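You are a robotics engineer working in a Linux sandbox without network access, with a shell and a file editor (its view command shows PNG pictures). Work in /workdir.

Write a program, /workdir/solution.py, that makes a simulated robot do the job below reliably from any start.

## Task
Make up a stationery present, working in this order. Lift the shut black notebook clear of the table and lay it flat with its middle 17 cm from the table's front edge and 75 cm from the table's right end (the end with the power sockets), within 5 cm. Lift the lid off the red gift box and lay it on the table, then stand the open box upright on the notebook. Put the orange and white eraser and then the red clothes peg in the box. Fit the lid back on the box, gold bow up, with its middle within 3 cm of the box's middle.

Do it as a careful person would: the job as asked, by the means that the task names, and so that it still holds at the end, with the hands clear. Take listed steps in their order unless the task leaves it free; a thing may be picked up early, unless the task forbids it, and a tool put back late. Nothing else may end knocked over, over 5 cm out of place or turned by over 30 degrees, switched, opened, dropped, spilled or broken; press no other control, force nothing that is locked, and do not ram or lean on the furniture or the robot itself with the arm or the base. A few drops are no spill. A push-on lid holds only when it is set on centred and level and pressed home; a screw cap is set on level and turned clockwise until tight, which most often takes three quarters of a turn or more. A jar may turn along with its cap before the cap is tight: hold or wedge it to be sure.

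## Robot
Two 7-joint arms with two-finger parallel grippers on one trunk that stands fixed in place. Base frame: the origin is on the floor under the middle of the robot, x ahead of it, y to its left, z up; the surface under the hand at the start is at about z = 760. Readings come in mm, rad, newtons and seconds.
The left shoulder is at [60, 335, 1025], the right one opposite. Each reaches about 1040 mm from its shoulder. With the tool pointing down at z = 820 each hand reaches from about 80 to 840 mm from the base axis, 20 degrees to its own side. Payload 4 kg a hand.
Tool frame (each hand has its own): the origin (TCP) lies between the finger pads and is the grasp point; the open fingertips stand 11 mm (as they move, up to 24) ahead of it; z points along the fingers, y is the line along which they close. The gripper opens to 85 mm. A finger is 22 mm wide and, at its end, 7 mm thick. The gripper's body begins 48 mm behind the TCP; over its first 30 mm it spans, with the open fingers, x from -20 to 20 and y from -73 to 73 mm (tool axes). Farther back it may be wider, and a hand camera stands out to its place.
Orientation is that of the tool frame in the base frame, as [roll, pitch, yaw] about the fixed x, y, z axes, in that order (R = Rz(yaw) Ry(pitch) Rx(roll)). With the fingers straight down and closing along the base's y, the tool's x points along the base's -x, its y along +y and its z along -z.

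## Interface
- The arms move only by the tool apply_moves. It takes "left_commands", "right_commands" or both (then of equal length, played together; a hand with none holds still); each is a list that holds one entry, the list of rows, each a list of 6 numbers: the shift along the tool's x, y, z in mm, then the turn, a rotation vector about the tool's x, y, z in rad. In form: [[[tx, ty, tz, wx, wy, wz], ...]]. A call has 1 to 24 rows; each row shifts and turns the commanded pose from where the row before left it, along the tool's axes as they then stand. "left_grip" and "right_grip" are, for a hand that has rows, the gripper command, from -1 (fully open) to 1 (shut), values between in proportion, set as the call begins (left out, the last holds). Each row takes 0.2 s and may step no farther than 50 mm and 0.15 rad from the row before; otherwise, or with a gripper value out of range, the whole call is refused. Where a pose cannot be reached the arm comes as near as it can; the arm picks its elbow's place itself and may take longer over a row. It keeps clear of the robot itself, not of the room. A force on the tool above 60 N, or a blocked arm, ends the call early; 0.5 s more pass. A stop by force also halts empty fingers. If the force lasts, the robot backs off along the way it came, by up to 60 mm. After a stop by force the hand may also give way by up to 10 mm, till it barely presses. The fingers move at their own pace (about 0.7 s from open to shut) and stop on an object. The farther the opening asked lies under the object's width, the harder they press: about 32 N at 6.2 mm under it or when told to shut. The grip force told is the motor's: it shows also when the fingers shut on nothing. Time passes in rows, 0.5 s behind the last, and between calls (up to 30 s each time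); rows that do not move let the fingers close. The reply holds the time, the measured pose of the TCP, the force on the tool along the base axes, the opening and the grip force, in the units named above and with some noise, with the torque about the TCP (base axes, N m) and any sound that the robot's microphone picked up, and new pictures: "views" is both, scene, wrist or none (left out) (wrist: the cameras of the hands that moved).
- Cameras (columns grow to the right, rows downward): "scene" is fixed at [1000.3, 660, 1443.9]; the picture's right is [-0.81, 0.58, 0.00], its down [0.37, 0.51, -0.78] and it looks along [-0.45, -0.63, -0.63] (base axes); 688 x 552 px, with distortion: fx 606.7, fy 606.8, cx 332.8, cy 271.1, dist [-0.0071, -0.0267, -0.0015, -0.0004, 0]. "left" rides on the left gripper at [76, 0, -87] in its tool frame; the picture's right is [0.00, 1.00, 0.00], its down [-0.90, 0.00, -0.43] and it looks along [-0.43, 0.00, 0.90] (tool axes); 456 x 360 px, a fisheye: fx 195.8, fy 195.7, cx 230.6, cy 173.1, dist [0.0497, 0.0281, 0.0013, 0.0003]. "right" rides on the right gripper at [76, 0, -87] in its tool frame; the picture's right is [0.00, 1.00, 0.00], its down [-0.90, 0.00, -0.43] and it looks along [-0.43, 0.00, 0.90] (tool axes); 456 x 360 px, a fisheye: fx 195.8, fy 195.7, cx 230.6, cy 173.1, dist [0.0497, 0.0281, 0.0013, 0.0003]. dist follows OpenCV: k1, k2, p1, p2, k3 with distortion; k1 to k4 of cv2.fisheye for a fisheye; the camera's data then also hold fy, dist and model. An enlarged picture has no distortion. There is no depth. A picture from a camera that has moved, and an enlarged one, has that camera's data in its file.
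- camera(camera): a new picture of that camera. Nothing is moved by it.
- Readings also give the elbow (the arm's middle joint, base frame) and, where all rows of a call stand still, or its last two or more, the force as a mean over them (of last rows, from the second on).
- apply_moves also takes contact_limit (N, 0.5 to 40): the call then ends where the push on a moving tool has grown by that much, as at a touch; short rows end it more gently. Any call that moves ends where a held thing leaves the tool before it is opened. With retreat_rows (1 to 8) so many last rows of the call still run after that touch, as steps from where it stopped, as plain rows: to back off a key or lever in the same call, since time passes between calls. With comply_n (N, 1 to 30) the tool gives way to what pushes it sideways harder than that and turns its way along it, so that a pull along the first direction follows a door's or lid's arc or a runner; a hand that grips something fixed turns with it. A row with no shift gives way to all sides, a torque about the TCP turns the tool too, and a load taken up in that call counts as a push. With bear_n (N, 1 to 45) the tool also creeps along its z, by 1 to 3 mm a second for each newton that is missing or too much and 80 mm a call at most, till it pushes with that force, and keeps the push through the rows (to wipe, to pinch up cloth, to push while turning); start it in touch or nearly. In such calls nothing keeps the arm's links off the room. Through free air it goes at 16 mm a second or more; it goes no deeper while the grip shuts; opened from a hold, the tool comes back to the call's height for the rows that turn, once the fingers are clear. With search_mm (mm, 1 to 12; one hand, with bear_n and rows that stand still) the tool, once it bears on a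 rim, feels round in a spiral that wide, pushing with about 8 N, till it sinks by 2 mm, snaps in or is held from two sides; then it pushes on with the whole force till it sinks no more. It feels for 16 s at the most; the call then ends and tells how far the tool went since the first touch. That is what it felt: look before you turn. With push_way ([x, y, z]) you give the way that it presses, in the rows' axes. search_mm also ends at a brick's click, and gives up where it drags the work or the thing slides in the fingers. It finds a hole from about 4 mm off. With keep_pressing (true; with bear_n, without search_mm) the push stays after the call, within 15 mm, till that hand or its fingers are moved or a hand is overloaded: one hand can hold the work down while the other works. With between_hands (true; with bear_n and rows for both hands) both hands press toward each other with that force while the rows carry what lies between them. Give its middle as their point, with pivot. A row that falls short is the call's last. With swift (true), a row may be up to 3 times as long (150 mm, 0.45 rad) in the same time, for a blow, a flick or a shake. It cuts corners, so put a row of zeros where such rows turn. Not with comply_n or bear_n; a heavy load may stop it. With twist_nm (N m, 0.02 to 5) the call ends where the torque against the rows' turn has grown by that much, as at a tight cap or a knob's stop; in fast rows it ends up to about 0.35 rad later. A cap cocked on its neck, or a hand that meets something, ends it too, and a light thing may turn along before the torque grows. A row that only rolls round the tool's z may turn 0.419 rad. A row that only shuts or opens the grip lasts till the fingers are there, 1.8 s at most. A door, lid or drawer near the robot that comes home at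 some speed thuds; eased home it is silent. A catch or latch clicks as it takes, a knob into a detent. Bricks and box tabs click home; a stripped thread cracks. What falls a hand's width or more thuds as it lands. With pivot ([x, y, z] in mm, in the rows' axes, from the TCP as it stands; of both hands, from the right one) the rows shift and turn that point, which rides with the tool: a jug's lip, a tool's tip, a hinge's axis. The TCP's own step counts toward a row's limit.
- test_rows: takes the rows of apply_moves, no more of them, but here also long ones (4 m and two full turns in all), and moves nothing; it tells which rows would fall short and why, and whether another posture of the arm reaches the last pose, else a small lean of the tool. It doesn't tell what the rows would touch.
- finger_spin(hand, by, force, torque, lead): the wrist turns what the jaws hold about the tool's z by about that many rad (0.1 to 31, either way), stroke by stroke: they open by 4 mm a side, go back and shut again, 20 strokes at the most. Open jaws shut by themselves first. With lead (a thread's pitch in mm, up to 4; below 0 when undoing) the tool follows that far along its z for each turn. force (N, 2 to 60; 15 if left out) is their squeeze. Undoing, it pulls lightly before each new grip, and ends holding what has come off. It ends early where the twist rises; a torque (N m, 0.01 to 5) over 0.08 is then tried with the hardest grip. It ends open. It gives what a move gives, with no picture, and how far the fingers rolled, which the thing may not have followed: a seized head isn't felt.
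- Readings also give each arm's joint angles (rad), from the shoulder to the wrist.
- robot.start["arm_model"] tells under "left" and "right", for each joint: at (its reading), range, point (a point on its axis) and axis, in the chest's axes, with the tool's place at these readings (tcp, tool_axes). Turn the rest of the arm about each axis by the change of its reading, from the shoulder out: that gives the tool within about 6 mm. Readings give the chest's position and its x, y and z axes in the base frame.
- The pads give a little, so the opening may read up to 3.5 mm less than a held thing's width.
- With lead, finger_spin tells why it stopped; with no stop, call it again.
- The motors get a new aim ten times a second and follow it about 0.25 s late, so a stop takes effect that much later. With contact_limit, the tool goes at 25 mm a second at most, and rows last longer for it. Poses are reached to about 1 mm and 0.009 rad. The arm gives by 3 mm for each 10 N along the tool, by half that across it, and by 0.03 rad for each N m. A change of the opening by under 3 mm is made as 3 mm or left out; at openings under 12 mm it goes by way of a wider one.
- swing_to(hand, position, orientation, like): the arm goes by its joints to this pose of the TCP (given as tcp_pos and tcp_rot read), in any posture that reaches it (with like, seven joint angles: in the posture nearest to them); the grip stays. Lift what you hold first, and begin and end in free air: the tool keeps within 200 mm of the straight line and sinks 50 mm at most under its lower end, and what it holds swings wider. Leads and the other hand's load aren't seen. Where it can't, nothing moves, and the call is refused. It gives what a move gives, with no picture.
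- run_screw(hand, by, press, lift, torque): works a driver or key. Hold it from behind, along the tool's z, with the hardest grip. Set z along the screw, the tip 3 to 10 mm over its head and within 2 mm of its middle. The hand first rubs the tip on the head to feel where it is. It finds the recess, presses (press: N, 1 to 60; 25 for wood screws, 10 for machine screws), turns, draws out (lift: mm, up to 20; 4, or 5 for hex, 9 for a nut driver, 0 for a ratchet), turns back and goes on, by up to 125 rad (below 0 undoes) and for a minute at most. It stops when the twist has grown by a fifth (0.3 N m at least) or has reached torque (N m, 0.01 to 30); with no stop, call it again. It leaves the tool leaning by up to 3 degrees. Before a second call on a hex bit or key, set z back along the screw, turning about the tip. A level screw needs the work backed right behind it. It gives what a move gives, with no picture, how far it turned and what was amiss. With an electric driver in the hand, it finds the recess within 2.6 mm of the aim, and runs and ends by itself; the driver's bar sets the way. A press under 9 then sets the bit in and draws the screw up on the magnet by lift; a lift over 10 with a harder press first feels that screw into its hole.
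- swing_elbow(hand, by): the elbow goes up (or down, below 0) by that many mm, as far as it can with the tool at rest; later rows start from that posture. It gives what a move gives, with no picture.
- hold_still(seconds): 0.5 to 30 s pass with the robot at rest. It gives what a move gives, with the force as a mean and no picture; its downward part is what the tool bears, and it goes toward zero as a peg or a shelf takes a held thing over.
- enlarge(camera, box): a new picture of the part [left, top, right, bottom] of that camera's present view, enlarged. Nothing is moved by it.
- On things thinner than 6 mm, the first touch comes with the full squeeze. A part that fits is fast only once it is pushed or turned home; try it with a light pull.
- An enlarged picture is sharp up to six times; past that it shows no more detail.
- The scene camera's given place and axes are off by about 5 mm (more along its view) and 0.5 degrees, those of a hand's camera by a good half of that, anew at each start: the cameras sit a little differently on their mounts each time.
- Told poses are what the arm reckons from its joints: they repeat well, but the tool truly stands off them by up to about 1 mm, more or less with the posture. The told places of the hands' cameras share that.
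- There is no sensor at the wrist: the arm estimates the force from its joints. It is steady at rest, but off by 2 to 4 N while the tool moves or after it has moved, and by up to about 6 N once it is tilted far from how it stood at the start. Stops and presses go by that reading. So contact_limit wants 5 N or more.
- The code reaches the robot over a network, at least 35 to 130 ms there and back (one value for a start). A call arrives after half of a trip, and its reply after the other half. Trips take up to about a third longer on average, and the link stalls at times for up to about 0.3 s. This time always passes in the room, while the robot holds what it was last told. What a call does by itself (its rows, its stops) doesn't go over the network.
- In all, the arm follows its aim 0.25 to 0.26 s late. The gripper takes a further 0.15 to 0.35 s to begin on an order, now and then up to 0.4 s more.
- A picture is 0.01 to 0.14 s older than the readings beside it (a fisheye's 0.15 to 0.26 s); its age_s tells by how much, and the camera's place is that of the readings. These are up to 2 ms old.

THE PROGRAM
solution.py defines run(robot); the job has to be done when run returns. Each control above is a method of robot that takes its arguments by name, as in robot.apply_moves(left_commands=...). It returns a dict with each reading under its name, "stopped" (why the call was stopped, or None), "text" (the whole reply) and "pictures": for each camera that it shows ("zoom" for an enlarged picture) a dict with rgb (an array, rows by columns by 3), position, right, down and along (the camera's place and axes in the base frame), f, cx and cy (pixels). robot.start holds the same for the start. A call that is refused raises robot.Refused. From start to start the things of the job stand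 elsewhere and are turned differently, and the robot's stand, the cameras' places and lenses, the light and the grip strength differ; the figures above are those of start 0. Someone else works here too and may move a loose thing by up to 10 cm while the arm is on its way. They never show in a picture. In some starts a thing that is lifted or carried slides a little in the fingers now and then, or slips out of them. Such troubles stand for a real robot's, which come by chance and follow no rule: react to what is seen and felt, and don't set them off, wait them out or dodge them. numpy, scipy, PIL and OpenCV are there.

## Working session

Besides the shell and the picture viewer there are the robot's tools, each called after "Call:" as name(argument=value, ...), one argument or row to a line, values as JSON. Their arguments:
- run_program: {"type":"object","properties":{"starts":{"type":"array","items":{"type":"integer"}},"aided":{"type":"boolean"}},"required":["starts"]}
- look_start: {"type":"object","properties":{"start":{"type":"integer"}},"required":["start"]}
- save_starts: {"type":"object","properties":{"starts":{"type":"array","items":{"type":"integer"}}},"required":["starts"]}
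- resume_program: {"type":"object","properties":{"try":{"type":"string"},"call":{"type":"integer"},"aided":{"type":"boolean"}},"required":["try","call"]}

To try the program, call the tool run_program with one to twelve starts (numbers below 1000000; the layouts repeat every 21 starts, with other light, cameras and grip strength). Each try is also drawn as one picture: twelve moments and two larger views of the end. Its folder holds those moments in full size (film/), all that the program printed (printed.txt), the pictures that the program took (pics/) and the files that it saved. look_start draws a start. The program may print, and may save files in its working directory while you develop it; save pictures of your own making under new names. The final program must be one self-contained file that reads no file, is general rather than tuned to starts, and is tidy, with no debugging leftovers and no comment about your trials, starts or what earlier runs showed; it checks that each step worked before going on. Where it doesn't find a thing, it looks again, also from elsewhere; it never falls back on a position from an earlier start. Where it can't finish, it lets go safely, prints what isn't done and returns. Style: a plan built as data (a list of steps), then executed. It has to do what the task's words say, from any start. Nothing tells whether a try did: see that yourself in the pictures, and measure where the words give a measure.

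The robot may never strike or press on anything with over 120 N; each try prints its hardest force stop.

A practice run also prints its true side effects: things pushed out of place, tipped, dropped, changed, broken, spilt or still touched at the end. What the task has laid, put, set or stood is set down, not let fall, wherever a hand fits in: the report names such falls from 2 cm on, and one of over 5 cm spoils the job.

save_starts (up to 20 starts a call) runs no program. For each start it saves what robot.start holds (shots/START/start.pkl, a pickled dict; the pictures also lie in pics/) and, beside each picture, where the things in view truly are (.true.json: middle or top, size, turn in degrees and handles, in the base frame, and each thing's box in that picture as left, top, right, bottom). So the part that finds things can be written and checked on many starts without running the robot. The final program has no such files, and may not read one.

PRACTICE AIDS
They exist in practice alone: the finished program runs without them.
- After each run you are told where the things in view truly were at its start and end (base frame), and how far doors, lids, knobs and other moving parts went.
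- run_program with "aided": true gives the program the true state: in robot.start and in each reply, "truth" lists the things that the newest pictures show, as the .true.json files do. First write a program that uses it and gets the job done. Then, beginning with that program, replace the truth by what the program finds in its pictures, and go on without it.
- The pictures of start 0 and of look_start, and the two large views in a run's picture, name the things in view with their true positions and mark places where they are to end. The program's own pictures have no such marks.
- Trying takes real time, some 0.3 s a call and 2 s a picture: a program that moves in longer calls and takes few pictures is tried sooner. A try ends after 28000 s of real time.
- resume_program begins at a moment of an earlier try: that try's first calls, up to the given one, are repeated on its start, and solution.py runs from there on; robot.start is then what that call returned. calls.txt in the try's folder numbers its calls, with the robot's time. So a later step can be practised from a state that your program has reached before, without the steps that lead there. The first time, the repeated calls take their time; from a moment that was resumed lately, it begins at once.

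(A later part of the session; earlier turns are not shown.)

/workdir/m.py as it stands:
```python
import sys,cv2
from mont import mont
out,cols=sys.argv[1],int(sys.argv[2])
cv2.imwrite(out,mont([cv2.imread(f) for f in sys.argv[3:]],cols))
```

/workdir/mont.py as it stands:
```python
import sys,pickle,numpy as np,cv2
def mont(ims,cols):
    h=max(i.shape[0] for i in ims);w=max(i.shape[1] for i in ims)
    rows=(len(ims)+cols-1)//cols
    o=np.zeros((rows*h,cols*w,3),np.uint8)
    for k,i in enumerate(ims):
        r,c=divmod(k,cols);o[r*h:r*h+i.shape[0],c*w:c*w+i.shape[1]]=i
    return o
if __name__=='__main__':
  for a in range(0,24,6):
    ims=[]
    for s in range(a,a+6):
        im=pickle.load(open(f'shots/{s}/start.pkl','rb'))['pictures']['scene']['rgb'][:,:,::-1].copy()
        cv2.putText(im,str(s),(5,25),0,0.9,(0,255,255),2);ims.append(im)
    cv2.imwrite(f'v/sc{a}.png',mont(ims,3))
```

```bash
cd /workdir; D=$(ls -d runs/* | tail -1); sed 's/ q \[.*//; s/; the commanded.*//' $D/printed.txt | cut -c1-170 | head -48; ls $D/pics | grep png | head -12
```

```text
left t 3.0 pos [680.1, 99.6, 900.6] [ 0.1 -0.4  0.6] rot [-3.141, -0.004, -1.569] F [-0.4, -1.0, 1.2] T [0.03, 0.05, -0.03] w 45.2 0.1
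left t 5.4 pos [680.2, 100.7, 851.9] [ 0.2  0.7 -1.1] rot [3.14, 0.009, -1.571] F [-2.2, 0.4, 0.2] T [-0.04, -0.37, 0.05] w 45.2 0.1
left t 7.6 pos [680.3, 100.9, 852.7]  rot [-3.14, 0.007, -1.571] F [-0.9, -0.4, 1.5] T [0.06, -0.19, 0.06] w 18.5 31.9
   TRUE box lid ([682.0, 100.0, 822.0], -92.0, 0, [796.0, 849.0])
   TRUE gift box ([682.0, 100.0, 791.0], -91.0, 0, [760.0, 822.0])
left t 8.4 pos [679.5, 100.0, 855.7] [-0.5  0.  -0.3] rot [3.138, 0.0, -1.571] F [-0.5, -0.4, -1.6] T [0.17, -0.16, 0.09] w 18.5 31.6
left t 9.4 pos [679.7, 99.7, 860.4] [-0.3 -0.3 -0.6] rot [-3.14, -0.003, -1.571] F [-0.1, -0.9, -1.3] T [-0.01, 0.07, -0.02] w 18.5 31.9
left t 10.3 pos [680.4, 100.3, 868.4] [0.4 0.3 0.4] rot [3.136, 0.0, -1.571] F [-1.4, -0.8, -0.6] T [0.07, -0.39, 0.0] w 18.5 31.5
left t 11.5 pos [680.0, 99.7, 877.8] [ 0.  -0.3 -0.2] rot [-3.14, 0.002, -1.571] F [0.1, -0.5, -0.5] T [0.17, -0.08, -0.03] w 18.5 31.5
left t 13.8 pos [679.9, 99.4, 914.1] [-0.1 -0.6  1.1] rot [-3.138, 0.002, -1.571] F [-0.7, 0.1, -0.9] T [-0.2, -0.09, 0.01] w 18.5 31.8
   TRUE box lid ([682.0, 99.0, 884.0], -92.0, 0, [857.0, 910.0])
   TRUE gift box ([682.0, 99.0, 791.0], -92.0, 0, [760.0, 822.0])
left t 15.2 pos [680.2, 210.4, 912.7] [ 0.2  0.4 -0.3] rot [-3.138, 0.002, -1.571] F [-0.7, -0.2, -0.7] T [-0.08, -0.14, -0.06] w 18.5 31.3
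OFFSET (0, 0)
   TRUE box lid ([682.0, 210.0, 881.0], -92.0, 1, [854.0, 909.0])
   TRUE gift box ([682.0, 99.0, 791.0], -92.0, 0, [760.0, 822.0])
left t 16.6 pos [680.4, 99.3, 888.5] [ 0.2 -0.1 -0.5] rot [3.14, -0.002, -1.571] F [-0.7, -0.5, -0.9] T [0.03, -0.13, 0.08] w 18.5 31.7
left t 19.2 pos [680.3, 99.2, 851.9] [ 0.1 -0.2  1.9] rot [-3.138, -0.007, -1.569] F [-0.6, -0.9, 1.6] T [0.14, 0.04, 0.02] w 18.2 31.8
   TRUE box lid ([682.0, 98.0, 822.0], -95.0, 0, [796.0, 848.0])
   TRUE gift box ([682.0, 99.0, 791.0], -95.0, 0, [760.0, 822.0])
left t 21.0 pos [680.1, 98.6, 891.7] [-0.1 -0.8 -1.3] rot [3.138, 0.009, -1.571] F [0.0, -0.9, -0.3] T [0.03, -0.09, -0.02] w 18.2 31.8
OFFSET (2, 0)
   TRUE box lid ([681.0, 98.0, 862.0], -96.0, 1, [835.0, 889.0])
   TRUE gift box ([681.0, 99.0, 791.0], -95.0, 0, [760.0, 822.0])
left t 21.8 pos [681.7, 100.3, 888.3] [-0.4  0.7 -0.7] rot [3.138, -0.004, -1.571] F [-1.1, 0.2, -0.5] T [-0.09, -0.21, 0.04] w 18.2 31.9
STOP stopped in row 7 (left hand): the force on the tool changed by as much as was asked
left t 23.8 pos [682.7, 99.4, 874.8] [ 0.6 -0.2 24.8] rot [3.135, -0.003, -1.569] F [0.8, -0.7, 0.4] T [0.17, -0.09, 0.07] w 18.5 32.0
   TRUE box lid ([683.0, 99.0, 845.0], -96.0, 3, [816.0, 875.0])
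   TRUE gift box ([681.0, 99.0, 791.0], -95.0, 0, [760.0, 822.0])
left t 25.0 pos [681.6, 100.0, 893.1] [-0.5  0.4  0.1] rot [-3.135, -0.001, -1.578] F [0.1, 0.1, 0.2] T [0.09, 0.17, 0.02] w 18.5 32.1
OFFSET (3.5, 0)
   TRUE box lid ([682.0, 99.0, 864.0], -96.0, 2, [835.0, 892.0])
   TRUE gift box ([681.0, 99.0, 791.0], -95.0, 0, [760.0, 822.0])
left t 25.8 pos [683.8, 99.6, 888.9] [-0.3 -0.4 -0.1] rot [-3.141, 0.003, -1.569] F [-0.9, -0.8, -0.2] T [0.13, -0.11, 0.18] w 18.5 31.4
STOP stopped in row 6 (left hand): the force on the tool changed by as much as was asked
left t 27.6 pos [683.9, 99.6, 874.1] [-0.2 -0.4 24.1] rot [3.14, 0.002, -1.569] F [0.4, -0.6, 0.1] T [-0.02, 0.14, 0.06] w 18.5 31.6
   TRUE box lid ([684.0, 99.0, 845.0], -95.0, 3, [816.0, 874.0])
   TRUE gift box ([681.0, 99.0, 791.0], -95.0, 0, [760.0, 822.0])
left t 28.8 pos [684.4, 100.2, 894.1] [0.3 0.2 1.1] rot [-3.141, 0.003, -1.569] F [0.3, -0.9, -0.4] T [0.12, -0.06, -0.15] w 18.5 32.0
OFFSET (5, 0)
   TRUE box lid ([685.0, 100.0, 865.0], -95.0, 3, [836.0, 893.0])
   TRUE gift box ([681.0, 99.0, 791.0], -95.0, 0, [760.0, 822.0])
left t 29.8 pos [686.0, 99.4, 889.0] [0.6 0.2 0. ] rot [-3.138, -0.01, -1.569] F [0.3, 0.1, 1.3] T [-0.03, -0.11, -0.15] w 18.5 31.8
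STOP stopped in row 7 (left hand): the force on the tool changed by as much as was asked
left t 31.7 pos [686.0, 99.2, 873.8] [ 0.6  0.  23.8] rot [3.14, 0.003, -1.571] F [-0.8, -0.5, 0.4] T [0.15, -0.2, 0.04] w 18.5 31.9
   TRUE box lid ([686.0, 99.0, 845.0], -95.0, 3, [815.0, 874.0])
   TRUE gift box ([681.0, 99.0, 791.0], -95.0, 0, [760.0, 822.0])
left t 32.9 pos [684.1, 99.0, 892.8] [-1.3 -0.2 -0.2] rot [3.14, 0.003, -1.569] F [-1.3, 0.4, 0.1] T [0.05, -0.55, -0.04] w 18.2 31.9
000_left.png
000_right.png
000_scene.png
004_left.png
006_left.png
013_scene.png
014_left.png
016_left.png
017_zoom.png
018_zoom.png
019_left.png
023_left.png
```

```bash
cd /workdir; P=runs/006_start0/pics; python3 m.py v/a.png 3 $P/004_left.png $P/006_left.png $P/014_left.png $P/016_left.png $P/018_zoom.png $P/017_zoom.png
```

```text
(no output)
```

View /workdir/v/a.png

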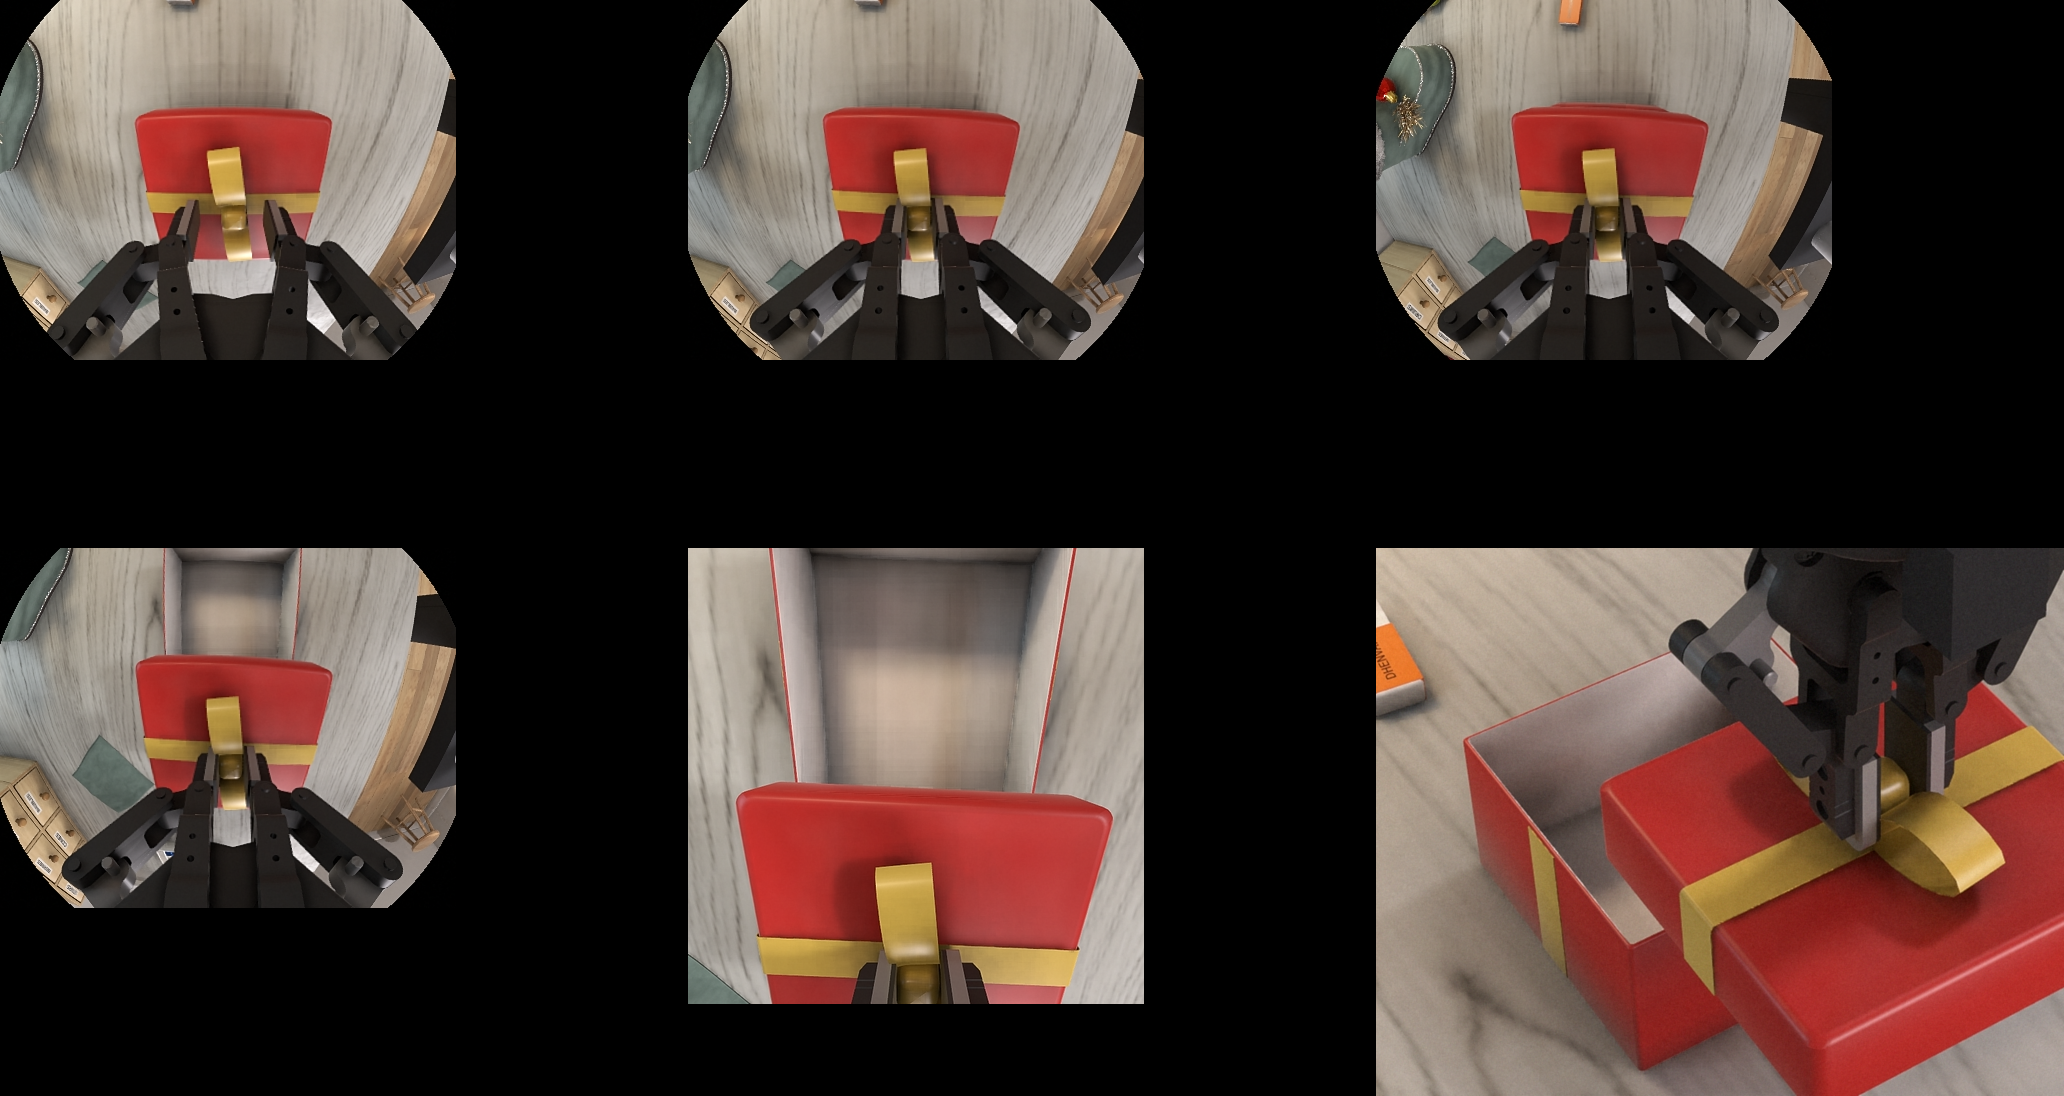

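```bash
cd /workdir; python3 - <<'E'
import pickle,numpy as np
for s in range(40):
    st=pickle.load(open(f'shots/{s}/start.pkl','rb'))
    if s%5==0 or abs(abs(st['left_tcp_rot'][2])-3.14)>.02 or abs(abs(st['right_tcp_rot'][2])-3.14)>.02: print(s,st['left_tcp_rot'],st['right_tcp_rot'],st['left_joint angles'],st['right_joint angles'],st['chest position'],st['pictures']['left']['cx'],st['pictures']['left']['dist'])
E
cat > dev/mo.py <<'E'
import numpy as np, cv2
from scipy.spatial.transform import Rotation as Rot
DOWN=np.diag([-1.,1,-1])
def rz(a): return Rot.from_rotvec([0,0,a]).as_matrix()
def wrap(a,period=2*np.pi): return (a+period/2)%period-period/2
class Pose:
    def __init__(s,p,yaw,tilt=(0,0)):
        s.p=np.array(p,float);s.yaw=float(yaw);s.tilt=np.array(tilt,float)
    @property
    def R(s): return Rot.from_rotvec([*s.tilt,0]).as_matrix()@rz(s.yaw)@DOWN
    @staticmethod
    def of(p,R,near):
        M=R@DOWN; ax=np.cross([0,0,1.],M[:,2]);n=np.linalg.norm(ax)
        t=ax*(np.arctan2(n,M[2,2])/n if n>1e-9 else 0)
        Z=Rot.from_rotvec(-t).as_matrix()@M
        return Pose(p,near+wrap(np.arctan2(Z[1,0],Z[0,0])-near),t[:2])
    def mix(s,o,k): return Pose(s.p+(o.p-s.p)*k,s.yaw+(o.yaw-s.yaw)*k,s.tilt+(o.tilt-s.tilt)*k)
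    def by(s,*d): return Pose(s.p+d,s.yaw,s.tilt)
def tip(w): return 10.5+np.sqrt(57.15**2-(w/2-5.5)**2)-43.6
class M:
    def __init__(s,robot):
        s.r=robot;s.last=robot.start
        s.cmd={h:Pose([0,0,0],0) for h in('left','right')}
        for h in s.cmd:s.cmd[h]=s.pose(h)
    def pose(s,h): return Pose.of(s.last[h+'_tcp_pos'],Rot.from_euler('xyz',s.last[h+'_tcp_rot']).as_matrix(),s.cmd[h].yaw)
    def go(s,step=40,rest=0,grip=None,quiet=False,**k):
        T={h:k.pop(h) for h in('left','right') if h in k}
        n=max(1,*[int(np.ceil(max(np.linalg.norm(t.p-s.cmd[h].p)/step,(abs(t.yaw-s.cmd[h].yaw)+np.linalg.norm(t.tilt-s.cmd[h].tilt))/min(.14,step*.012)))) for h,t in T.items()])
        P={h:[s.cmd[h].mix(t,min(1,i/n)) for i in range(n+1+rest)] for h,t in T.items()}
        if grip is not None:
            for h in T:k[h+'_grip']=float(1-2*grip/85)
        for i in range(0,n+rest,24):
            a={h+'_commands':[[[*map(float,u.R.T@(v.p-u.p)),*map(float,Rot.from_matrix(u.R.T@v.R).as_rotvec())] for u,v in zip(p[i:i+24],p[i+1:i+25])]] for h,p in P.items()}
            s.last=s.r.apply_moves(**a,**k)
            for h,p in P.items(): s.cmd[h]=p[min(i+24,n+rest)]
            if s.last['stopped']:
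                print('STOP',s.last['stopped'][:90])
                for h in T:s.cmd[h]=s.pose(h)
                break
        if not quiet:
            for h,t in T.items():s.show(h,t.p)
        return s.last['stopped']
    def grip(s,h,w): s.go(grip=w,rest=4,**{h:s.cmd[h]})
    def show(s,h,p=None):
        l=s.last
        print(h[0],'t',l['time'],l[h+'_tcp_pos'],'' if p is None else np.round(np.array(l[h+'_tcp_pos'])-p,1),'F',l[h+'_ft_force'],'w',l[h+'_width'],l[h+'_finger_force'],'q7',l[h+'_joint angles'][6],'el',np.round(l[h+'_elbow']))
    def truth(s,name,rep=None):
        return next((x for x in (rep or s.last)['truth'] if x['name']==name),None)
    def see(s,*names,cam='scene'):
        r=s.r.camera(camera=cam)
        for n in names:
            t=s.truth(n,r);print('   TRUE',n,t and (t['centre'],t['yaw'],t['tilt'],t['foot_top_z']))
        return [s.truth(n,r) for n in names]
E
cat > dev/e5.py <<'E'
def run(robot):
    m=M(robot);H=np.pi/2
    k=np.array(m.truth('gift box',robot.start)['centre'])
    nb=m.truth('notebook',robot.start);er=m.truth('eraser',robot.start);pg=m.truth('clothes peg',robot.start)
    m.go(left=Pose([500,350,1050],H),right=Pose([500,-600,1050],-H),rest=1);m.see(cam='left');m.see(cam='right')
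    m.go(left=Pose([500,120,1050],H),right=Pose([500,-250,1050],-H),rest=1);m.see(cam='left');m.see(cam='right')
    m.go(right=Pose([500,-300,1050],-.2,(0,-.9)));m.see(cam='right')
    m.go(right=Pose([500,-450,1050],-.2,(0,-.9)));m.see(cam='right')
    m.go(right=Pose([450,-450,1050],-H))
    B=H+np.radians(6)
    m.go(left=Pose([k[0],k[1],900],B),grip=45)
    m.go(left=Pose([k[0],k[1],852],B),step=10,contact_limit=8,rest=2)
    m.grip('left',0);m.see('box lid','gift box',cam='left')
    m.go(left=Pose([k[0],k[1],895],B),step=8)
    m.go(left=Pose([k[0],k[1]+190,895],B),step=25)
    m.go(left=Pose([k[0],k[1]+190,810],B),step=10,contact_limit=6)
    m.grip('left',45)
    m.go(left=m.cmd['left'].by(0,0,100));m.see('box lid','gift box',cam='left')
    m.go(left=Pose([k[0],k[1]+60,910],np.pi),grip=30);m.see(cam='left')
    m.go(left=Pose([k[0],k[1]+60,818],np.pi),step=10,contact_limit=6,rest=2);m.see(cam='left')
    m.grip('left',0)
    m.go(left=m.cmd['left'].by(0,0,35),step=8);m.see('gift box',cam='left')
    c=nb['centre']
    m.go(left=Pose([c[0],c[1]+60,853],np.pi),step=25);m.see('gift box',cam='left')
    m.go(left=m.cmd['left'].by(0,0,-30),step=4,contact_limit=6)
    m.grip('left',30)
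    m.go(left=m.cmd['left'].by(0,0,70),step=15);box,_=m.see('gift box','notebook',cam='left')
    m.go(left=Pose([500,250,950],H))
    for h,t,sg in(('right',er,-1),('left',pg,1)):
        a=sg*(.4+(sg*np.radians(t['yaw'])-.4)%np.pi);c=t['centre']
        m.go(grip=45,**{h:Pose([c[0],c[1],870],a)});m.see(cam=h)
        m.go(step=10,contact_limit=6,rest=2,**{h:Pose([c[0],c[1],786],a)})
        m.grip(h,0);m.see(t['name'],cam=h)
        m.go(step=15,**{h:Pose([c[0],c[1],880],a)});m.see(t['name'],cam=h)
        c=box['centre']
        m.go(step=25,**{h:Pose([c[0],c[1]+sg*22,880],sg*np.pi)});m.see(t['name'],cam=h)
        m.go(step=8,contact_limit=6,**{h:Pose([c[0],c[1]+sg*22,795],sg*np.pi)});m.see(t['name'],'gift box')
        m.grip(h,m.last[h+'_width']+12)
        m.go(step=15,**{h:m.cmd[h].by(0,0,110)});m.see(t['name'],'gift box',cam=h)
        m.go(**{h:Pose([450,sg*450,950],sg*H)})
E
cat dev/mo.py dev/e5.py > solution.py
```

```text
0 [3.14, -0.002, -3.142] [-3.141, 0.0, 3.14] [0.038, 0.298, -0.536, 1.539, 0.155, 1.349, 2.553] [-0.269, 0.316, -0.92, 1.464, 0.25, 1.485, 2.492] [0.1, -0.1, 1025.0] 230.6 [0.0497 0.0281 0.0013 0.0003]
5 [3.14, 0.002, -3.136] [-3.142, 0.001, 3.138] [0.353, 0.389, -0.33, 1.269, 0.127, 1.503, 2.466] [-0.827, 0.363, -1.497, 1.569, 0.365, 1.546, 2.464] [-0.1, -0.0, 1024.7] 230.6 [0.0497 0.0281 0.0013 0.0003]
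10 [-3.142, 0.0, 3.142] [-3.142, 0.0, 3.142] [0.014, 0.188, -0.412, 1.573, 0.077, 1.396, 2.709] [-0.136, 0.534, -0.789, 1.332, 0.374, 1.426, 2.506] [-0.0, -0.0, 1024.7] 230.6 [0.0497 0.0281 0.0013 0.0003]
15 [-3.14, 0.0, 3.14] [3.142, 0.002, 3.142] [-0.042, 0.372, -0.763, 1.412, 0.255, 1.457, 2.428] [0.675, 0.426, 1.201, 1.379, -0.396, 1.597, -2.66] [0.0, 0.0, 1024.7] 230.6 [0.0497 0.0281 0.0013 0.0003]
20 [3.142, 0.0, 3.14] [-3.141, 0.0, 3.142] [0.154, 0.166, -0.246, 1.442, 0.04, 1.539, 2.747] [-0.384, 0.396, -1.169, 1.426, 0.363, 1.555, 2.379] [0.1, 0.0, 1024.6] 230.6 [0.0497 0.0281 0.0013 0.0003]
25 [3.142, 0.0, 3.141] [3.141, 0.0, 3.14] [-0.372, 0.401, -0.824, 1.463, 0.295, 1.405, 2.681] [0.066, 0.314, -0.572, 1.351, 0.169, 1.524, 2.517] [0.1, 0.1, 1024.8] 230.6 [0.0497 0.0281 0.0013 0.0003]
30 [-3.141, 0.0, 3.141] [3.14, 0.002, -3.141] [0.527, 0.15, -0.134, 1.388, 0.019, 1.606, 2.484] [-0.44, 0.304, -1.082, 1.466, 0.267, 1.529, 2.508] [0.0, 0.1, 1024.7] 230.6 [0.0497 0.0281 0.0013 0.0003]
35 [3.142, 0.002, -3.14] [-3.141, 0.004, 3.14] [-0.126, 0.501, -0.719, 1.358, 0.326, 1.401, 2.555] [-0.358, 0.325, -1.007, 1.531, 0.278, 1.436, 2.478] [0.0, 0.1, 1024.9] 230.6 [0.0497 0.0281 0.0013 0.0003]
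```

Call:
run_program(
  starts=[0],
  aided=true,
)

```text
start 0: the program ran to its end; ended at 118 s after 66 calls; force stops 0; side effects: none; picture: runs/007_start0/film.png
truly, at the start (base frame, mm): notebook middle [565.0, -224.0, 766.0], turned 65.0 degrees; front strip top [540.0, -50.0, 760.0], turned -90.0 degrees; box lid middle [680.0, 100.0, 822.0], turned -90.0 degrees; craft table middle [845.0, -50.0, 380.0], turned -90.0 degrees; gift box middle [680.0, 100.0, 791.0], turned -90.0 degrees; eraser middle [721.0, -85.0, 766.0], turned -98.0 degrees; clothes peg middle [606.0, 443.0, 764.0], turned -144.0 degrees; red clothes peg leg middle [607.0, 436.0, 764.0], turned to -0.0 degrees (shut 0.0, open 15.0)
truly, at the end (base frame, mm): notebook middle [565.0, -224.0, 766.0], turned 65.0 degrees; front strip top [540.0, -50.0, 760.0], turned -90.0 degrees; box lid middle [681.0, 290.0, 786.0], turned -90.0 degrees; craft table middle [845.0, -50.0, 380.0], turned -90.0 degrees; gift box middle [566.0, -207.0, 804.0], turned -91.0 degrees; eraser middle [721.0, -85.0, 766.0], turned -98.0 degrees; clothes peg middle [569.0, -177.0, 781.0], turned -5.0 degrees; red clothes peg leg middle [573.0, -171.0, 781.0], turned to -0.0 degrees (shut 0.0, open 15.0); glue gun cord middle [796.0, -537.0, 766.0]; glue gun switch middle [806.0, -301.0, 782.0], turned to 12.0 degrees (shut -12.0, open 12.0); hot glue stick middle [847.0, -307.0, 834.0], turned 11.0 degrees
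truly, parts that move: red clothes peg leg turns from 0 (shut) to 15 (open) degrees: -0 at the start, -0 to -0 on the way, -0 at the end; glue gun switch turns from -12 (shut) to 12 (open) degrees: 12 at the start, 12 to 12 on the way, 12 at the end; glue gun trigger turns from 0 (shut) to 20 (open) degrees: -0 at the start, -0 to -0 on the way, -0 at the end; glue gun stand turns from 55 (shut) to 0 (open) degrees: -0 at the start, -0 to -0 on the way, -0 at the end
q7 -0.86 el [ 334. -538. 1267.]
   TRUE eraser ([721.0, -85.0, 766.0], -98.0, 0, [760.0, 772.0])
STOP stopped in row 11 (right hand): the force on the tool changed by as much as was asked; the
r t 79.7 [530.7, -298.2, 820.6] [-34.3 -53.2  25.6] F [0.9, 0.3, 0.8] w 0.0 25.6 q7 -0.942 el [ 361. -547. 1224.]
   TRUE eraser ([721.0, -85.0, 766.0], -98.0, 0, [760.0, 772.0])
   TRUE gift box ([565.0, -223.0, 804.0], -90.0, 0, [773.0, 835.0])
r t 81.7 [530.7, -298.1, 821.0] [0.  0.1 0.4] F [0.8, 0.8, 0.3] w 11.9 0.1 q7 -0.941 el [ 361. -547. 1224.]
r t 83.8 [530.7, -298.2, 930.0] [ 0.   0.  -0.6] F [-1.2, 0.3, 0.1] w 11.9 0.1 q7 -0.829 el [ 327. -535. 1277.]
   TRUE eraser ([721.0, -85.0, 766.0], -98.0, 0, [760.0, 772.0])
   TRUE gift box ([565.0, -216.0, 804.0], -90.0, 0, [773.0, 835.0])
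r t 87.6 [450.2, -449.1, 950.8] [0.2 0.9 0.8] F [0.2, 1.4, -0.1] w 11.9 0.2 q7 0.771 el [ 238. -670. 1197.]
l t 89.8 [603.3, 443.7, 870.5] [-2.7  0.7  0.5] F [0.6, -1.0, 0.1] w 44.9 0.0 q7 2.475 el [ 325.  457. 1326.]
l t 94.2 [603.7, 443.4, 787.4] [-2.3  0.4  1.4] F [0.2, -2.4, -0.2] w 44.9 0.0 q7 2.433 el [ 357.  466. 1290.]
l t 96.3 [603.7, 443.4, 787.5] [-2.3  0.4  1.5] F [0.3, -2.4, 0.0] w 12.5 31.9 q7 2.433 el [ 357.  466. 1290.]
   TRUE clothes peg ([603.0, 447.0, 765.0], -144.0, 0, [760.0, 769.0])
l t 98.3 [603.9, 443.5, 881.3] [-2.1  0.5  1.3] F [-0.4, -1.5, 1.1] w 12.5 31.9 q7 2.471 el [ 321.  458. 1329.]
   TRUE clothes peg ([604.0, 447.0, 858.0], -143.0, 0, [854.0, 863.0])
l t 105.2 [567.4, -177.1, 880.0] [ 2.4 23.9  0. ] F [0.0, -1.1, 0.3] w 12.5 31.5 q7 -0.695 el [ 352.   44. 1126.]
   TRUE clothes peg ([567.0, -181.0, 857.0], -5.0, 1, [852.0, 862.0])
STOP stopped in row 9 (left hand): the force on the tool changed by as much as was asked; the c
l t 108.6 [568.5, -176.8, 820.3] [ 3.5 24.2 25.3] F [0.6, 0.1, 1.2] w 12.5 31.5 q7 -0.665 el [ 342.   43. 1146.]
   TRUE clothes peg ([568.0, -180.0, 797.0], -5.0, 1, [793.0, 802.0])
   TRUE gift box ([566.0, -214.0, 804.0], -90.0, 0, [773.0, 835.0])
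l t 110.6 [568.3, -177.1, 820.0] [-0.2 -0.3 -0.3] F [-0.3, 0.1, 0.4] w 24.4 0.0 q7 -0.665 el [ 342.   43. 1147.]
l t 113.0 [566.3, -176.1, 894.6] [ -2.2   0.7 -35.7] F [-0.3, 0.0, -0.6] w 24.4 0.2 q7 -0.695 el [ 350.   45. 1134.]
   TRUE clothes peg ([569.0, -177.0, 781.0], -5.0, 0, [777.0, 786.0])
   TRUE gift box ([566.0, -207.0, 804.0], -91.0, 0, [773.0, 835.0])
l t 117.7 [445.2, 451.6, 910.9] [ -4.8   1.6 -39.1] F [-0.4, 0.4, 1.4] w 24.4 0.0 q7 1.857 el [ 205.  390. 1415.]
```

```bash
cd /workdir; D=$(ls -d runs/* | tail -1); head -52 $D/printed.txt | cut -c1-150; ls $D/pics | grep png | tr '\n' ' '
```

```text
l t 3.3 [499.8, 350.0, 1049.9] [-0.2  0.  -0.1] F [-0.2, -0.5, 0.6] w 85.1 0.1 q7 1.574 el [ 193.  356. 1423.]
r t 3.3 [499.9, -600.7, 1049.2] [-0.1 -0.7 -0.8] F [-1.3, 1.1, 0.0] w 85.1 0.1 q7 1.986 el [ 210. -481. 1388.]
l t 6.0 [500.0, 119.3, 1049.3] [ 0.  -0.7 -0.7] F [0.9, 0.5, 0.8] w 85.1 0.1 q7 1.04 el [ 236.  282. 1404.]
r t 6.0 [499.4, -249.3, 1049.1] [-0.6  0.7 -0.9] F [-2.7, -0.7, 0.8] w 85.1 0.1 q7 1.229 el [ 210. -359. 1417.]
r t 10.2 [499.2, -300.0, 1050.1] [-0.8  0.   0.1] F [-0.6, -0.9, 0.8] w 85.1 0.0 q7 2.491 el [  14. -304. 1442.]
r t 12.9 [500.4, -449.9, 1049.5] [ 0.4  0.1 -0.5] F [1.6, -0.4, 1.4] w 85.1 0.1 q7 2.327 el [  -4. -479. 1413.]
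r t 16.9 [450.4, -450.7, 1050.0] [ 0.4 -0.7  0. ] F [0.7, -0.2, -1.1] w 85.1 0.1 q7 1.503 el [ 143. -477. 1411.]
l t 18.6 [680.4, 99.9, 900.0] [ 0.4 -0.1  0. ] F [-0.9, -0.8, 0.9] w 45.2 0.1 q7 1.054 el [ 400.  231. 1252.]
l t 21.5 [680.1, 99.6, 851.5] [ 0.1 -0.4 -0.5] F [-0.1, -1.2, 0.8] w 45.2 0.1 q7 1.044 el [ 407.  230. 1241.]
l t 23.6 [680.1, 99.6, 851.9] [ 0.1 -0.4 -0.1] F [-0.4, -1.1, 0.7] w 18.2 31.9 q7 1.044 el [ 406.  230. 1242.]
   TRUE box lid ([681.0, 100.0, 822.0], -90.0, 0, [796.0, 848.0])
   TRUE gift box ([680.0, 100.0, 791.0], -90.0, 0, [760.0, 822.0])
l t 25.5 [680.1, 99.9, 895.3] [ 0.1 -0.1  0.3] F [0.1, 0.3, -0.8] w 18.2 31.9 q7 1.051 el [ 399.  231. 1253.]
l t 27.6 [679.5, 288.6, 895.5] [-0.5 -1.4  0.5] F [-0.1, -1.9, 0.9] w 18.2 31.9 q7 1.318 el [ 384.  342. 1294.]
STOP stopped in row 9 (left hand): the force on the tool changed by as much as was asked; the c
l t 31.9 [680.2, 289.4, 816.3] [ 0.2 -0.6  6.3] F [-1.5, -0.7, 0.4] w 18.2 32.2 q7 1.316 el [ 404.  338. 1267.]
l t 33.9 [680.2, 289.4, 816.2] [ 0.   0.  -0.1] F [-1.1, -0.6, 0.1] w 44.9 0.0 q7 1.316 el [ 404.  338. 1267.]
l t 35.0 [679.8, 289.7, 916.1] [-0.4  0.3 -0.2] F [-0.4, -0.5, -0.5] w 44.9 0.1 q7 1.33 el [ 379.  339. 1300.]
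   TRUE box lid ([681.0, 290.0, 786.0], -90.0, 0, [760.0, 812.0])
   TRUE gift box ([680.0, 100.0, 791.0], -90.0, 0, [760.0, 822.0])
l t 37.8 [680.3, 159.7, 909.9] [ 0.3 -0.3 -0.1] F [-0.5, -0.4, 0.6] w 29.7 0.0 q7 -0.213 el [ 380.  232. 1280.]
l t 42.5 [679.9, 160.7, 817.3] [-0.1  0.7 -0.7] F [-0.9, -1.0, 0.4] w 29.7 0.1 q7 -0.199 el [ 399.  226. 1252.]
l t 44.7 [679.9, 160.7, 817.6] [-0.1  0.7 -0.4] F [-0.9, -0.8, 1.1] w 2.6 27.7 q7 -0.201 el [ 399.  226. 1251.]
l t 46.3 [680.1, 160.5, 852.4] [ 0.1  0.5 -0.6] F [-0.4, -0.2, -1.2] w 2.6 27.5 q7 -0.206 el [ 391.  229. 1264.]
   TRUE gift box ([680.0, 101.0, 826.0], -90.0, 0, [795.0, 857.0])
l t 49.9 [565.7, -163.8, 852.7] [ 0.7  0.2 -0.3] F [-0.6, 0.2, -1.2] w 2.6 27.0 q7 -0.74 el [ 338.   53. 1177.]
   TRUE gift box ([565.0, -223.0, 826.0], -90.0, 0, [795.0, 858.0])
STOP stopped in row 8 (left hand): the force on the tool changed by as much as was asked; the c
l t 52.1 [565.5, -163.3, 830.5] [0.5 0.7 7.5] F [-1.5, -0.6, 1.4] w 2.6 25.9 q7 -0.737 el [ 339.   52. 1174.]
l t 54.1 [565.5, -163.3, 830.6] [0.  0.  0.1] F [-1.1, -0.7, 1.2] w 30.0 0.0 q7 -0.737 el [ 339.   52. 1174.]
l t 55.7 [566.6, -163.6, 899.9] [ 1.1 -0.3 -0.6] F [-0.6, -1.6, -0.1] w 30.0 0.1 q7 -0.754 el [ 343.   55. 1171.]
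   TRUE gift box ([565.0, -223.0, 804.0], -90.0, 0, [773.0, 835.0])
   TRUE notebook ([565.0, -224.0, 766.0], 65.0, 0, [760.0, 773.0])
l t 58.9 [498.9, 249.0, 950.3] [-1.1 -1.   0.3] F [0.6, -0.4, 1.7] w 30.0 0.0 q7 1.286 el [ 233.  333. 1408.]
r t 63.1 [683.7, -136.1, 893.2] [-37.3 -51.1  23.2] F [-3.8, -0.2, 0.2] w 45.2 0.0 q7 0.698 el [ 459. -349. 1157.]
r t 67.4 [683.2, -135.6, 809.5] [-37.8 -50.6  23.5] F [-1.3, 2.1, 1.9] w 45.2 0.0 q7 0.637 el [ 470. -364. 1114.]
r t 69.6 [683.2, -135.6, 809.6] [-37.8 -50.6  23.6] F [-1.3, 2.2, 1.9] w 0.0 26.0 q7 0.637 el [ 470. -364. 1114.]
   TRUE eraser ([721.0, -85.0, 766.0], -98.0, 0, [760.0, 772.0])
r t 71.7 [684.6, -138.0, 904.7] [-36.4 -53.   24.7] F [-0.6, 1.6, -2.1] w 0.0 25.5 q7 0.7 el [ 456. -349. 1167.]
   TRUE eraser ([721.0, -85.0, 766.0], -98.0, 0, [760.0, 772.0])
r t 74.6 [530.6, -297.9, 904.2] [-34.4 -52.9  24.2] F [-0.6, 0.0, -1.6] w 0.0 26.3 q7 -0.86 el [ 334. -538. 1267.]
   TRUE eraser ([721.0, -85.0, 766.0], -98.0, 0, [760.0, 772.0])
STOP stopped in row 11 (right hand): the force on the tool changed by as much as was asked; the
r t 79.7 [530.7, -298.2, 820.6] [-34.3 -53.2  25.6] F [0.9, 0.3, 0.8] w 0.0 25.6 q7 -0.942 el [ 361. -547. 1224.]
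   TRUE eraser ([721.0, -85.0, 766.0], -98.0, 0, [760.0, 772.0])
   TRUE gift box ([565.0, -223.0, 804.0], -90.0, 0, [773.0, 835.0])
r t 81.7 [530.7, -298.1, 821.0] [0.  0.1 0.4] F [0.8, 0.8, 0.3] w 11.9 0.1 q7 -0.941 el [ 361. -547. 1224.]
r t 83.8 [530.7, -298.2, 930.0] [ 0.   0.  -0.6] F [-1.2, 0.3, 0.1] w 11.9 0.1 q7 -0.829 el [ 327. -535. 1277.]
   TRUE eraser ([721.0, -85.0, 766.0], -98.0, 0, [760.0, 772.0])
   TRUE gift box ([565.0, -216.0, 804.0], -90.0, 0, [773.0, 835.0])
r t 87.6 [450.2, -449.1, 950.8] [0.2 0.9 0.8] F [0.2, 1.4, -0.1] w 11.9 0.2 q7 0.771 el [ 238. -670. 1197.]
l t 89.8 [603.3, 443.7, 870.5] [-2.7  0.7  0.5] F [0.6, -1.0, 0.1] w 44.9 0.0 q7 2.475 el [ 325.  457. 1326.]
000_left.png 000_right.png 000_scene.png 002_left.png 003_right.png 006_left.png 007_right.png 009_right.png 012_right.png 019_left.png 026_left.png 029_left.png 031_left.png 035_left.png 038_left.png 043_left.png 047_right.png 051_right.png 053_right.png 055_right.png 059_scene.png 062_right.png 066_left.png 070_left.png 072_left.png 076_left.png 078_scene.png 081_left.png 
```

```bash
cd /workdir; grep -n -E "5[89]\.|63\." runs/007_start0/calls.txt; cat > dev/e6.py <<'E'
def run(robot):
    m=M(robot);H=np.pi/2
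    m.cmd['right']=Pose.of(m.cmd['right'].p,m.cmd['right'].R,-H)
    print(robot.start['right_joint angles'])
    m.go(grip=45,right=Pose([721,-85,870],np.radians(-98)));print(m.last['text'][-900:]); print([k for k in m.last if 'short' in k])
    m.cmd['right']=m.pose('right')
    m.go(grip=45,right=Pose([721,-85,870],np.radians(-98)));print(m.last['text'][-300:])
    m.last=robot.swing_elbow(hand='right',by=200);m.show('right');print(m.last['text'][-300:])
E
cat dev/mo.py dev/e6.py > solution.py;  P=runs/007_start0/pics; python3 m.py v/a.png 4 $P/002_left.png $P/003_right.png $P/006_left.png $P/007_right.png $P/009_right.png $P/012_right.png $P/026_left.png $P/029_left.png $P/031_left.png $P/038_left.png $P/043_left.png $P/081_left.png
```

```text
35:35 58.9 s apply_moves
36:36 63.1 s apply_moves
37:37 63.1 s camera
```

View /workdir/v/a.png

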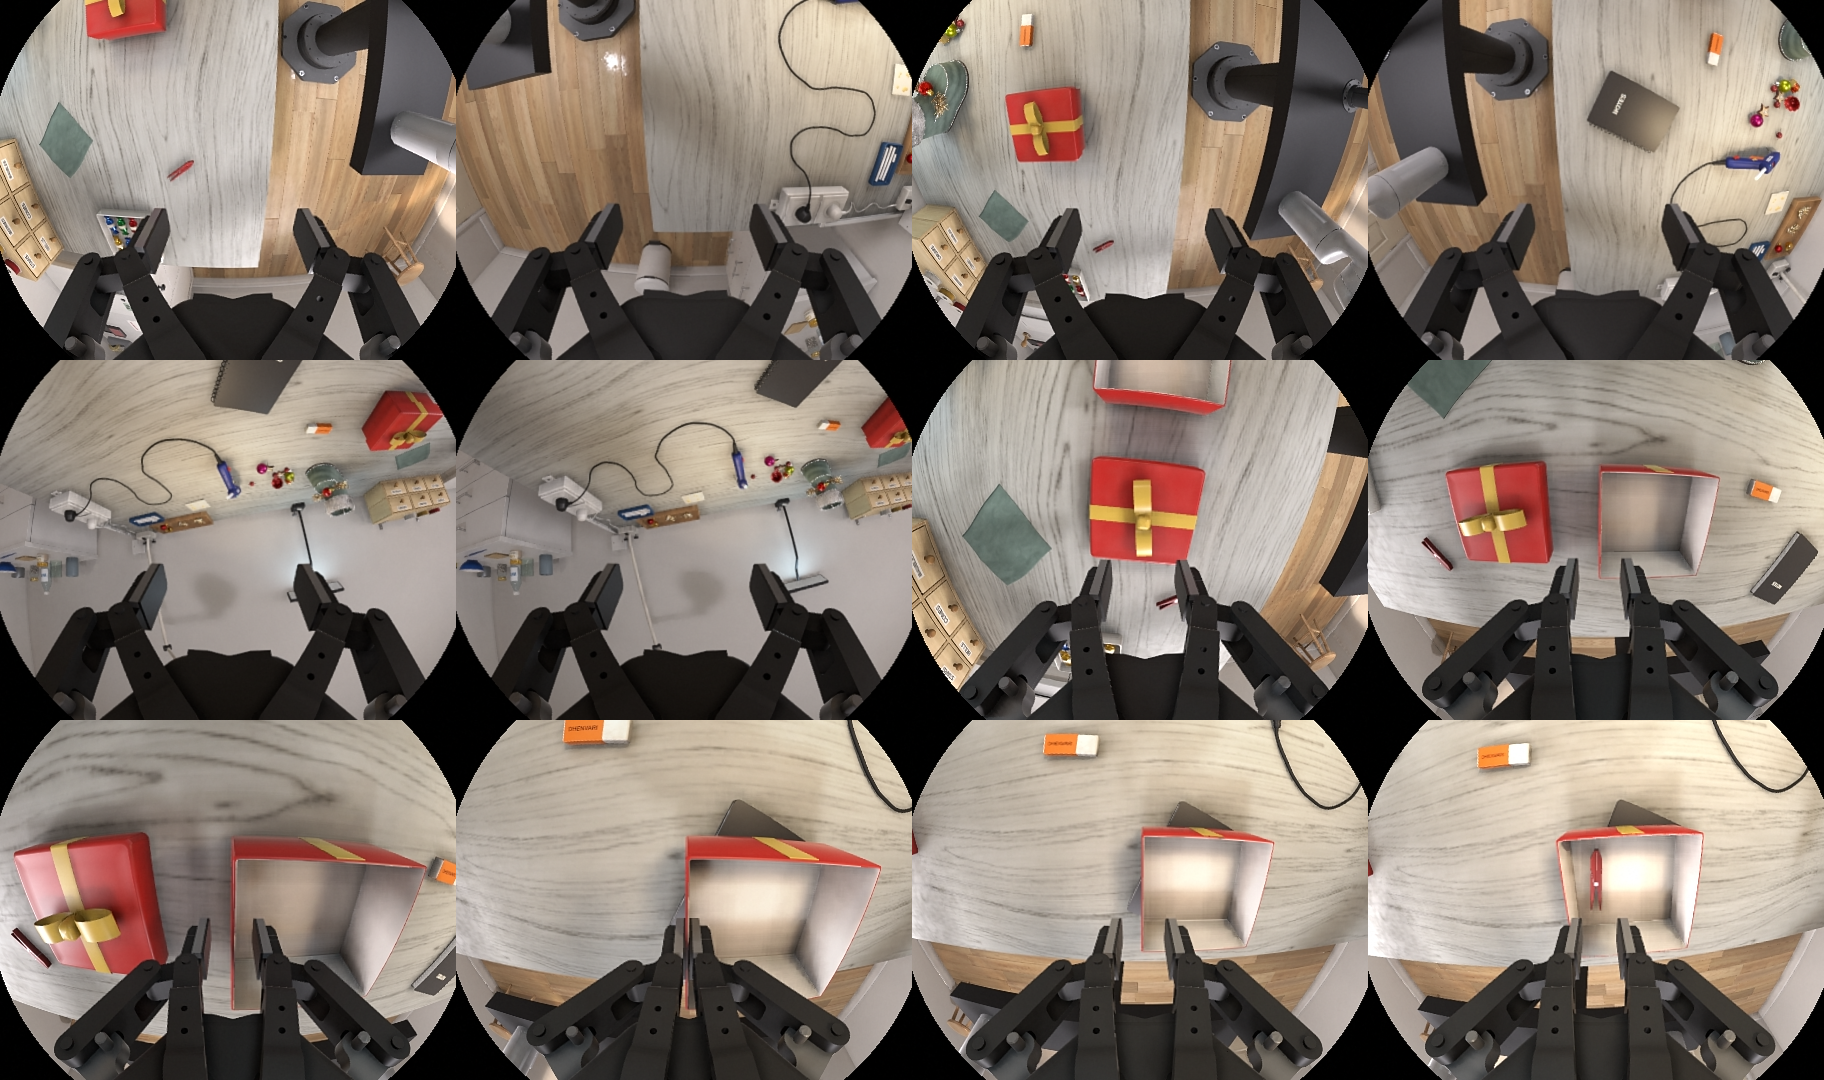

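Call:
resume_program(
  try="runs/007_start0",
  call=35,
  aided=true,
)

```text
start 0: the program ran to its end; ended at 65 s after 3 calls; force stops 0; side effects: none; picture: runs/008_start0/film.png
truly, at the start (base frame, mm): notebook middle [565.0, -224.0, 766.0], turned 65.0 degrees; front strip top [540.0, -50.0, 760.0], turned -90.0 degrees; box lid middle [680.0, 100.0, 822.0], turned -90.0 degrees; craft table middle [845.0, -50.0, 380.0], turned -90.0 degrees; gift box middle [680.0, 100.0, 791.0], turned -90.0 degrees; eraser middle [721.0, -85.0, 766.0], turned -98.0 degrees; clothes peg middle [606.0, 443.0, 764.0], turned -144.0 degrees; red clothes peg leg middle [607.0, 436.0, 764.0], turned to -0.0 degrees (shut 0.0, open 15.0)
truly, at the end (base frame, mm): notebook middle [565.0, -224.0, 766.0], turned 65.0 degrees; front strip top [540.0, -50.0, 760.0], turned -90.0 degrees; box lid middle [681.0, 290.0, 786.0], turned -90.0 degrees; craft table middle [845.0, -50.0, 380.0], turned -90.0 degrees; gift box middle [565.0, -223.0, 804.0], turned -90.0 degrees; eraser middle [721.0, -85.0, 766.0], turned -98.0 degrees; clothes peg middle [606.0, 443.0, 764.0], turned -144.0 degrees; glitter bauble middle [849.0, -213.0, 775.0], turned 41.0 degrees; glue gun switch middle [806.0, -301.0, 782.0], turned to 12.0 degrees (shut -12.0, open 12.0); wooden star middle [872.0, -194.0, 765.0], turned -170.0 degrees; frosted craft berry middle [888.0, -139.0, 768.0], turned -104.0 degrees; hot glue stick middle [847.0, -307.0, 834.0], turned 11.0 degrees; glitter bauble middle [909.0, -128.0, 775.0], turned 173.0 degrees; frosted craft berry middle [909.0, -173.0, 768.0], turned -29.0 degrees; glue gun middle [858.0, -305.0, 800.0], turned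 11.0 degrees; wooden star middle [915.0, -154.0, 765.0], turned -158.0 degrees
truly, parts that move: red clothes peg leg turns from 0 (shut) to 15 (open) degrees: -0 at the start, -0 to -0 on the way, -0 at the end; glue gun switch turns from -12 (shut) to 12 (open) degrees: 12 at the start, 12 to 12 on the way, 12 at the end; glue gun trigger turns from 0 (shut) to 20 (open) degrees: -0 at the start, -0 to -0 on the way, -0 at the end
[1.995, -0.426, 1.962, 1.583, 0.4, 1.405, 1.503]
r t 63.1 [684.7, -135.6, 894.4] [-36.3 -50.6  24.4] F [-3.0, -0.4, 0.2] w 45.2 0.1 q7 0.693 el [ 459. -350. 1159.]
left_tcp_pos: [498.8, 249.6, 950.2]
left_tcp_rot: [-3.14, 0.002, -1.564]
left_ft_force: [0.6, 0.2, 0.3]
left_wrist_torque: [-0.09, 0.08, 0.18]
left_width: 30.0
left_finger_force: 0.1
left_joint angles: [0.016, 0.431, -0.236, 1.646, 0.112, 1.077, 1.281]
left_elbow: [234.0, 333.0, 1408.1]
right_tcp_pos: [684.7, -135.6, 894.4]
right_tcp_rot: [3.138, 0.002, 1.447]
right_ft_force: [-3.0, -0.4, 0.2]
right_wrist_torque: [-0.13, -0.51, 0.22]
right_width: 45.2
right_finger_force: 0.1
right_joint angles: [3.061, -1.262, 1.682, 0.834, 1.271, 1.695, 0.693]
right_elbow: [459.1, -350.0, 1159.1]
right hand out of reach, approached as far as the arm can: row 12 (row 12: joint 1 at its end (1 is at the shoulder); short by 29.0 mm and 0.0 rad)
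right joints allow a turn about the tool's z of: [3.665, -2.269]
chest position: [0.1, -0.1, 1025.0]
chest axes: [[1.0, 0.0, 0.0], [0.0, 1.0, 0.0], [0.0, 0.0, 1.0]]
[]
r t 63.9 [685.5, -134.7, 893.3] [-35.5 -49.7  23.3] F [-2.9, -1.1, -0.3] w 45.2 0.0 q7 0.695 el [ 459. -349. 1158.]
 out of reach, approached as far as the arm can: row 1 (row 1: joint 1 at its end (1 is at the shoulder); short by 33.0 mm and 0.0 rad)
right joints allow a turn about the tool's z of: [3.665, -2.269]
chest position: [0.1, -0.1, 1025.0]
chest axes: [[1.0, 0.0, 0.0], [0.0, 1.0, 0.0], [0.0, 0.0, 1.0]]
r t 64.7 [685.4, -134.7, 893.4]  F [-3.0, -1.1, -0.3] w 45.2 0.2 q7 0.695 el [ 459. -349. 1158.]
5.2
right_finger_force: 0.2
right_joint angles: [3.063, -1.264, 1.684, 0.831, 1.272, 1.695, 0.695]
right_elbow: [459.0, -348.9, 1158.0]
right hand out of reach, approached as far as the arm can: row 1
chest position: [0.1, -0.1, 1025.0]
chest axes: [[1.0, 0.0, 0.0], [0.0, 1.0, 0.0], [0.0, 0.0, 1.0]]
```

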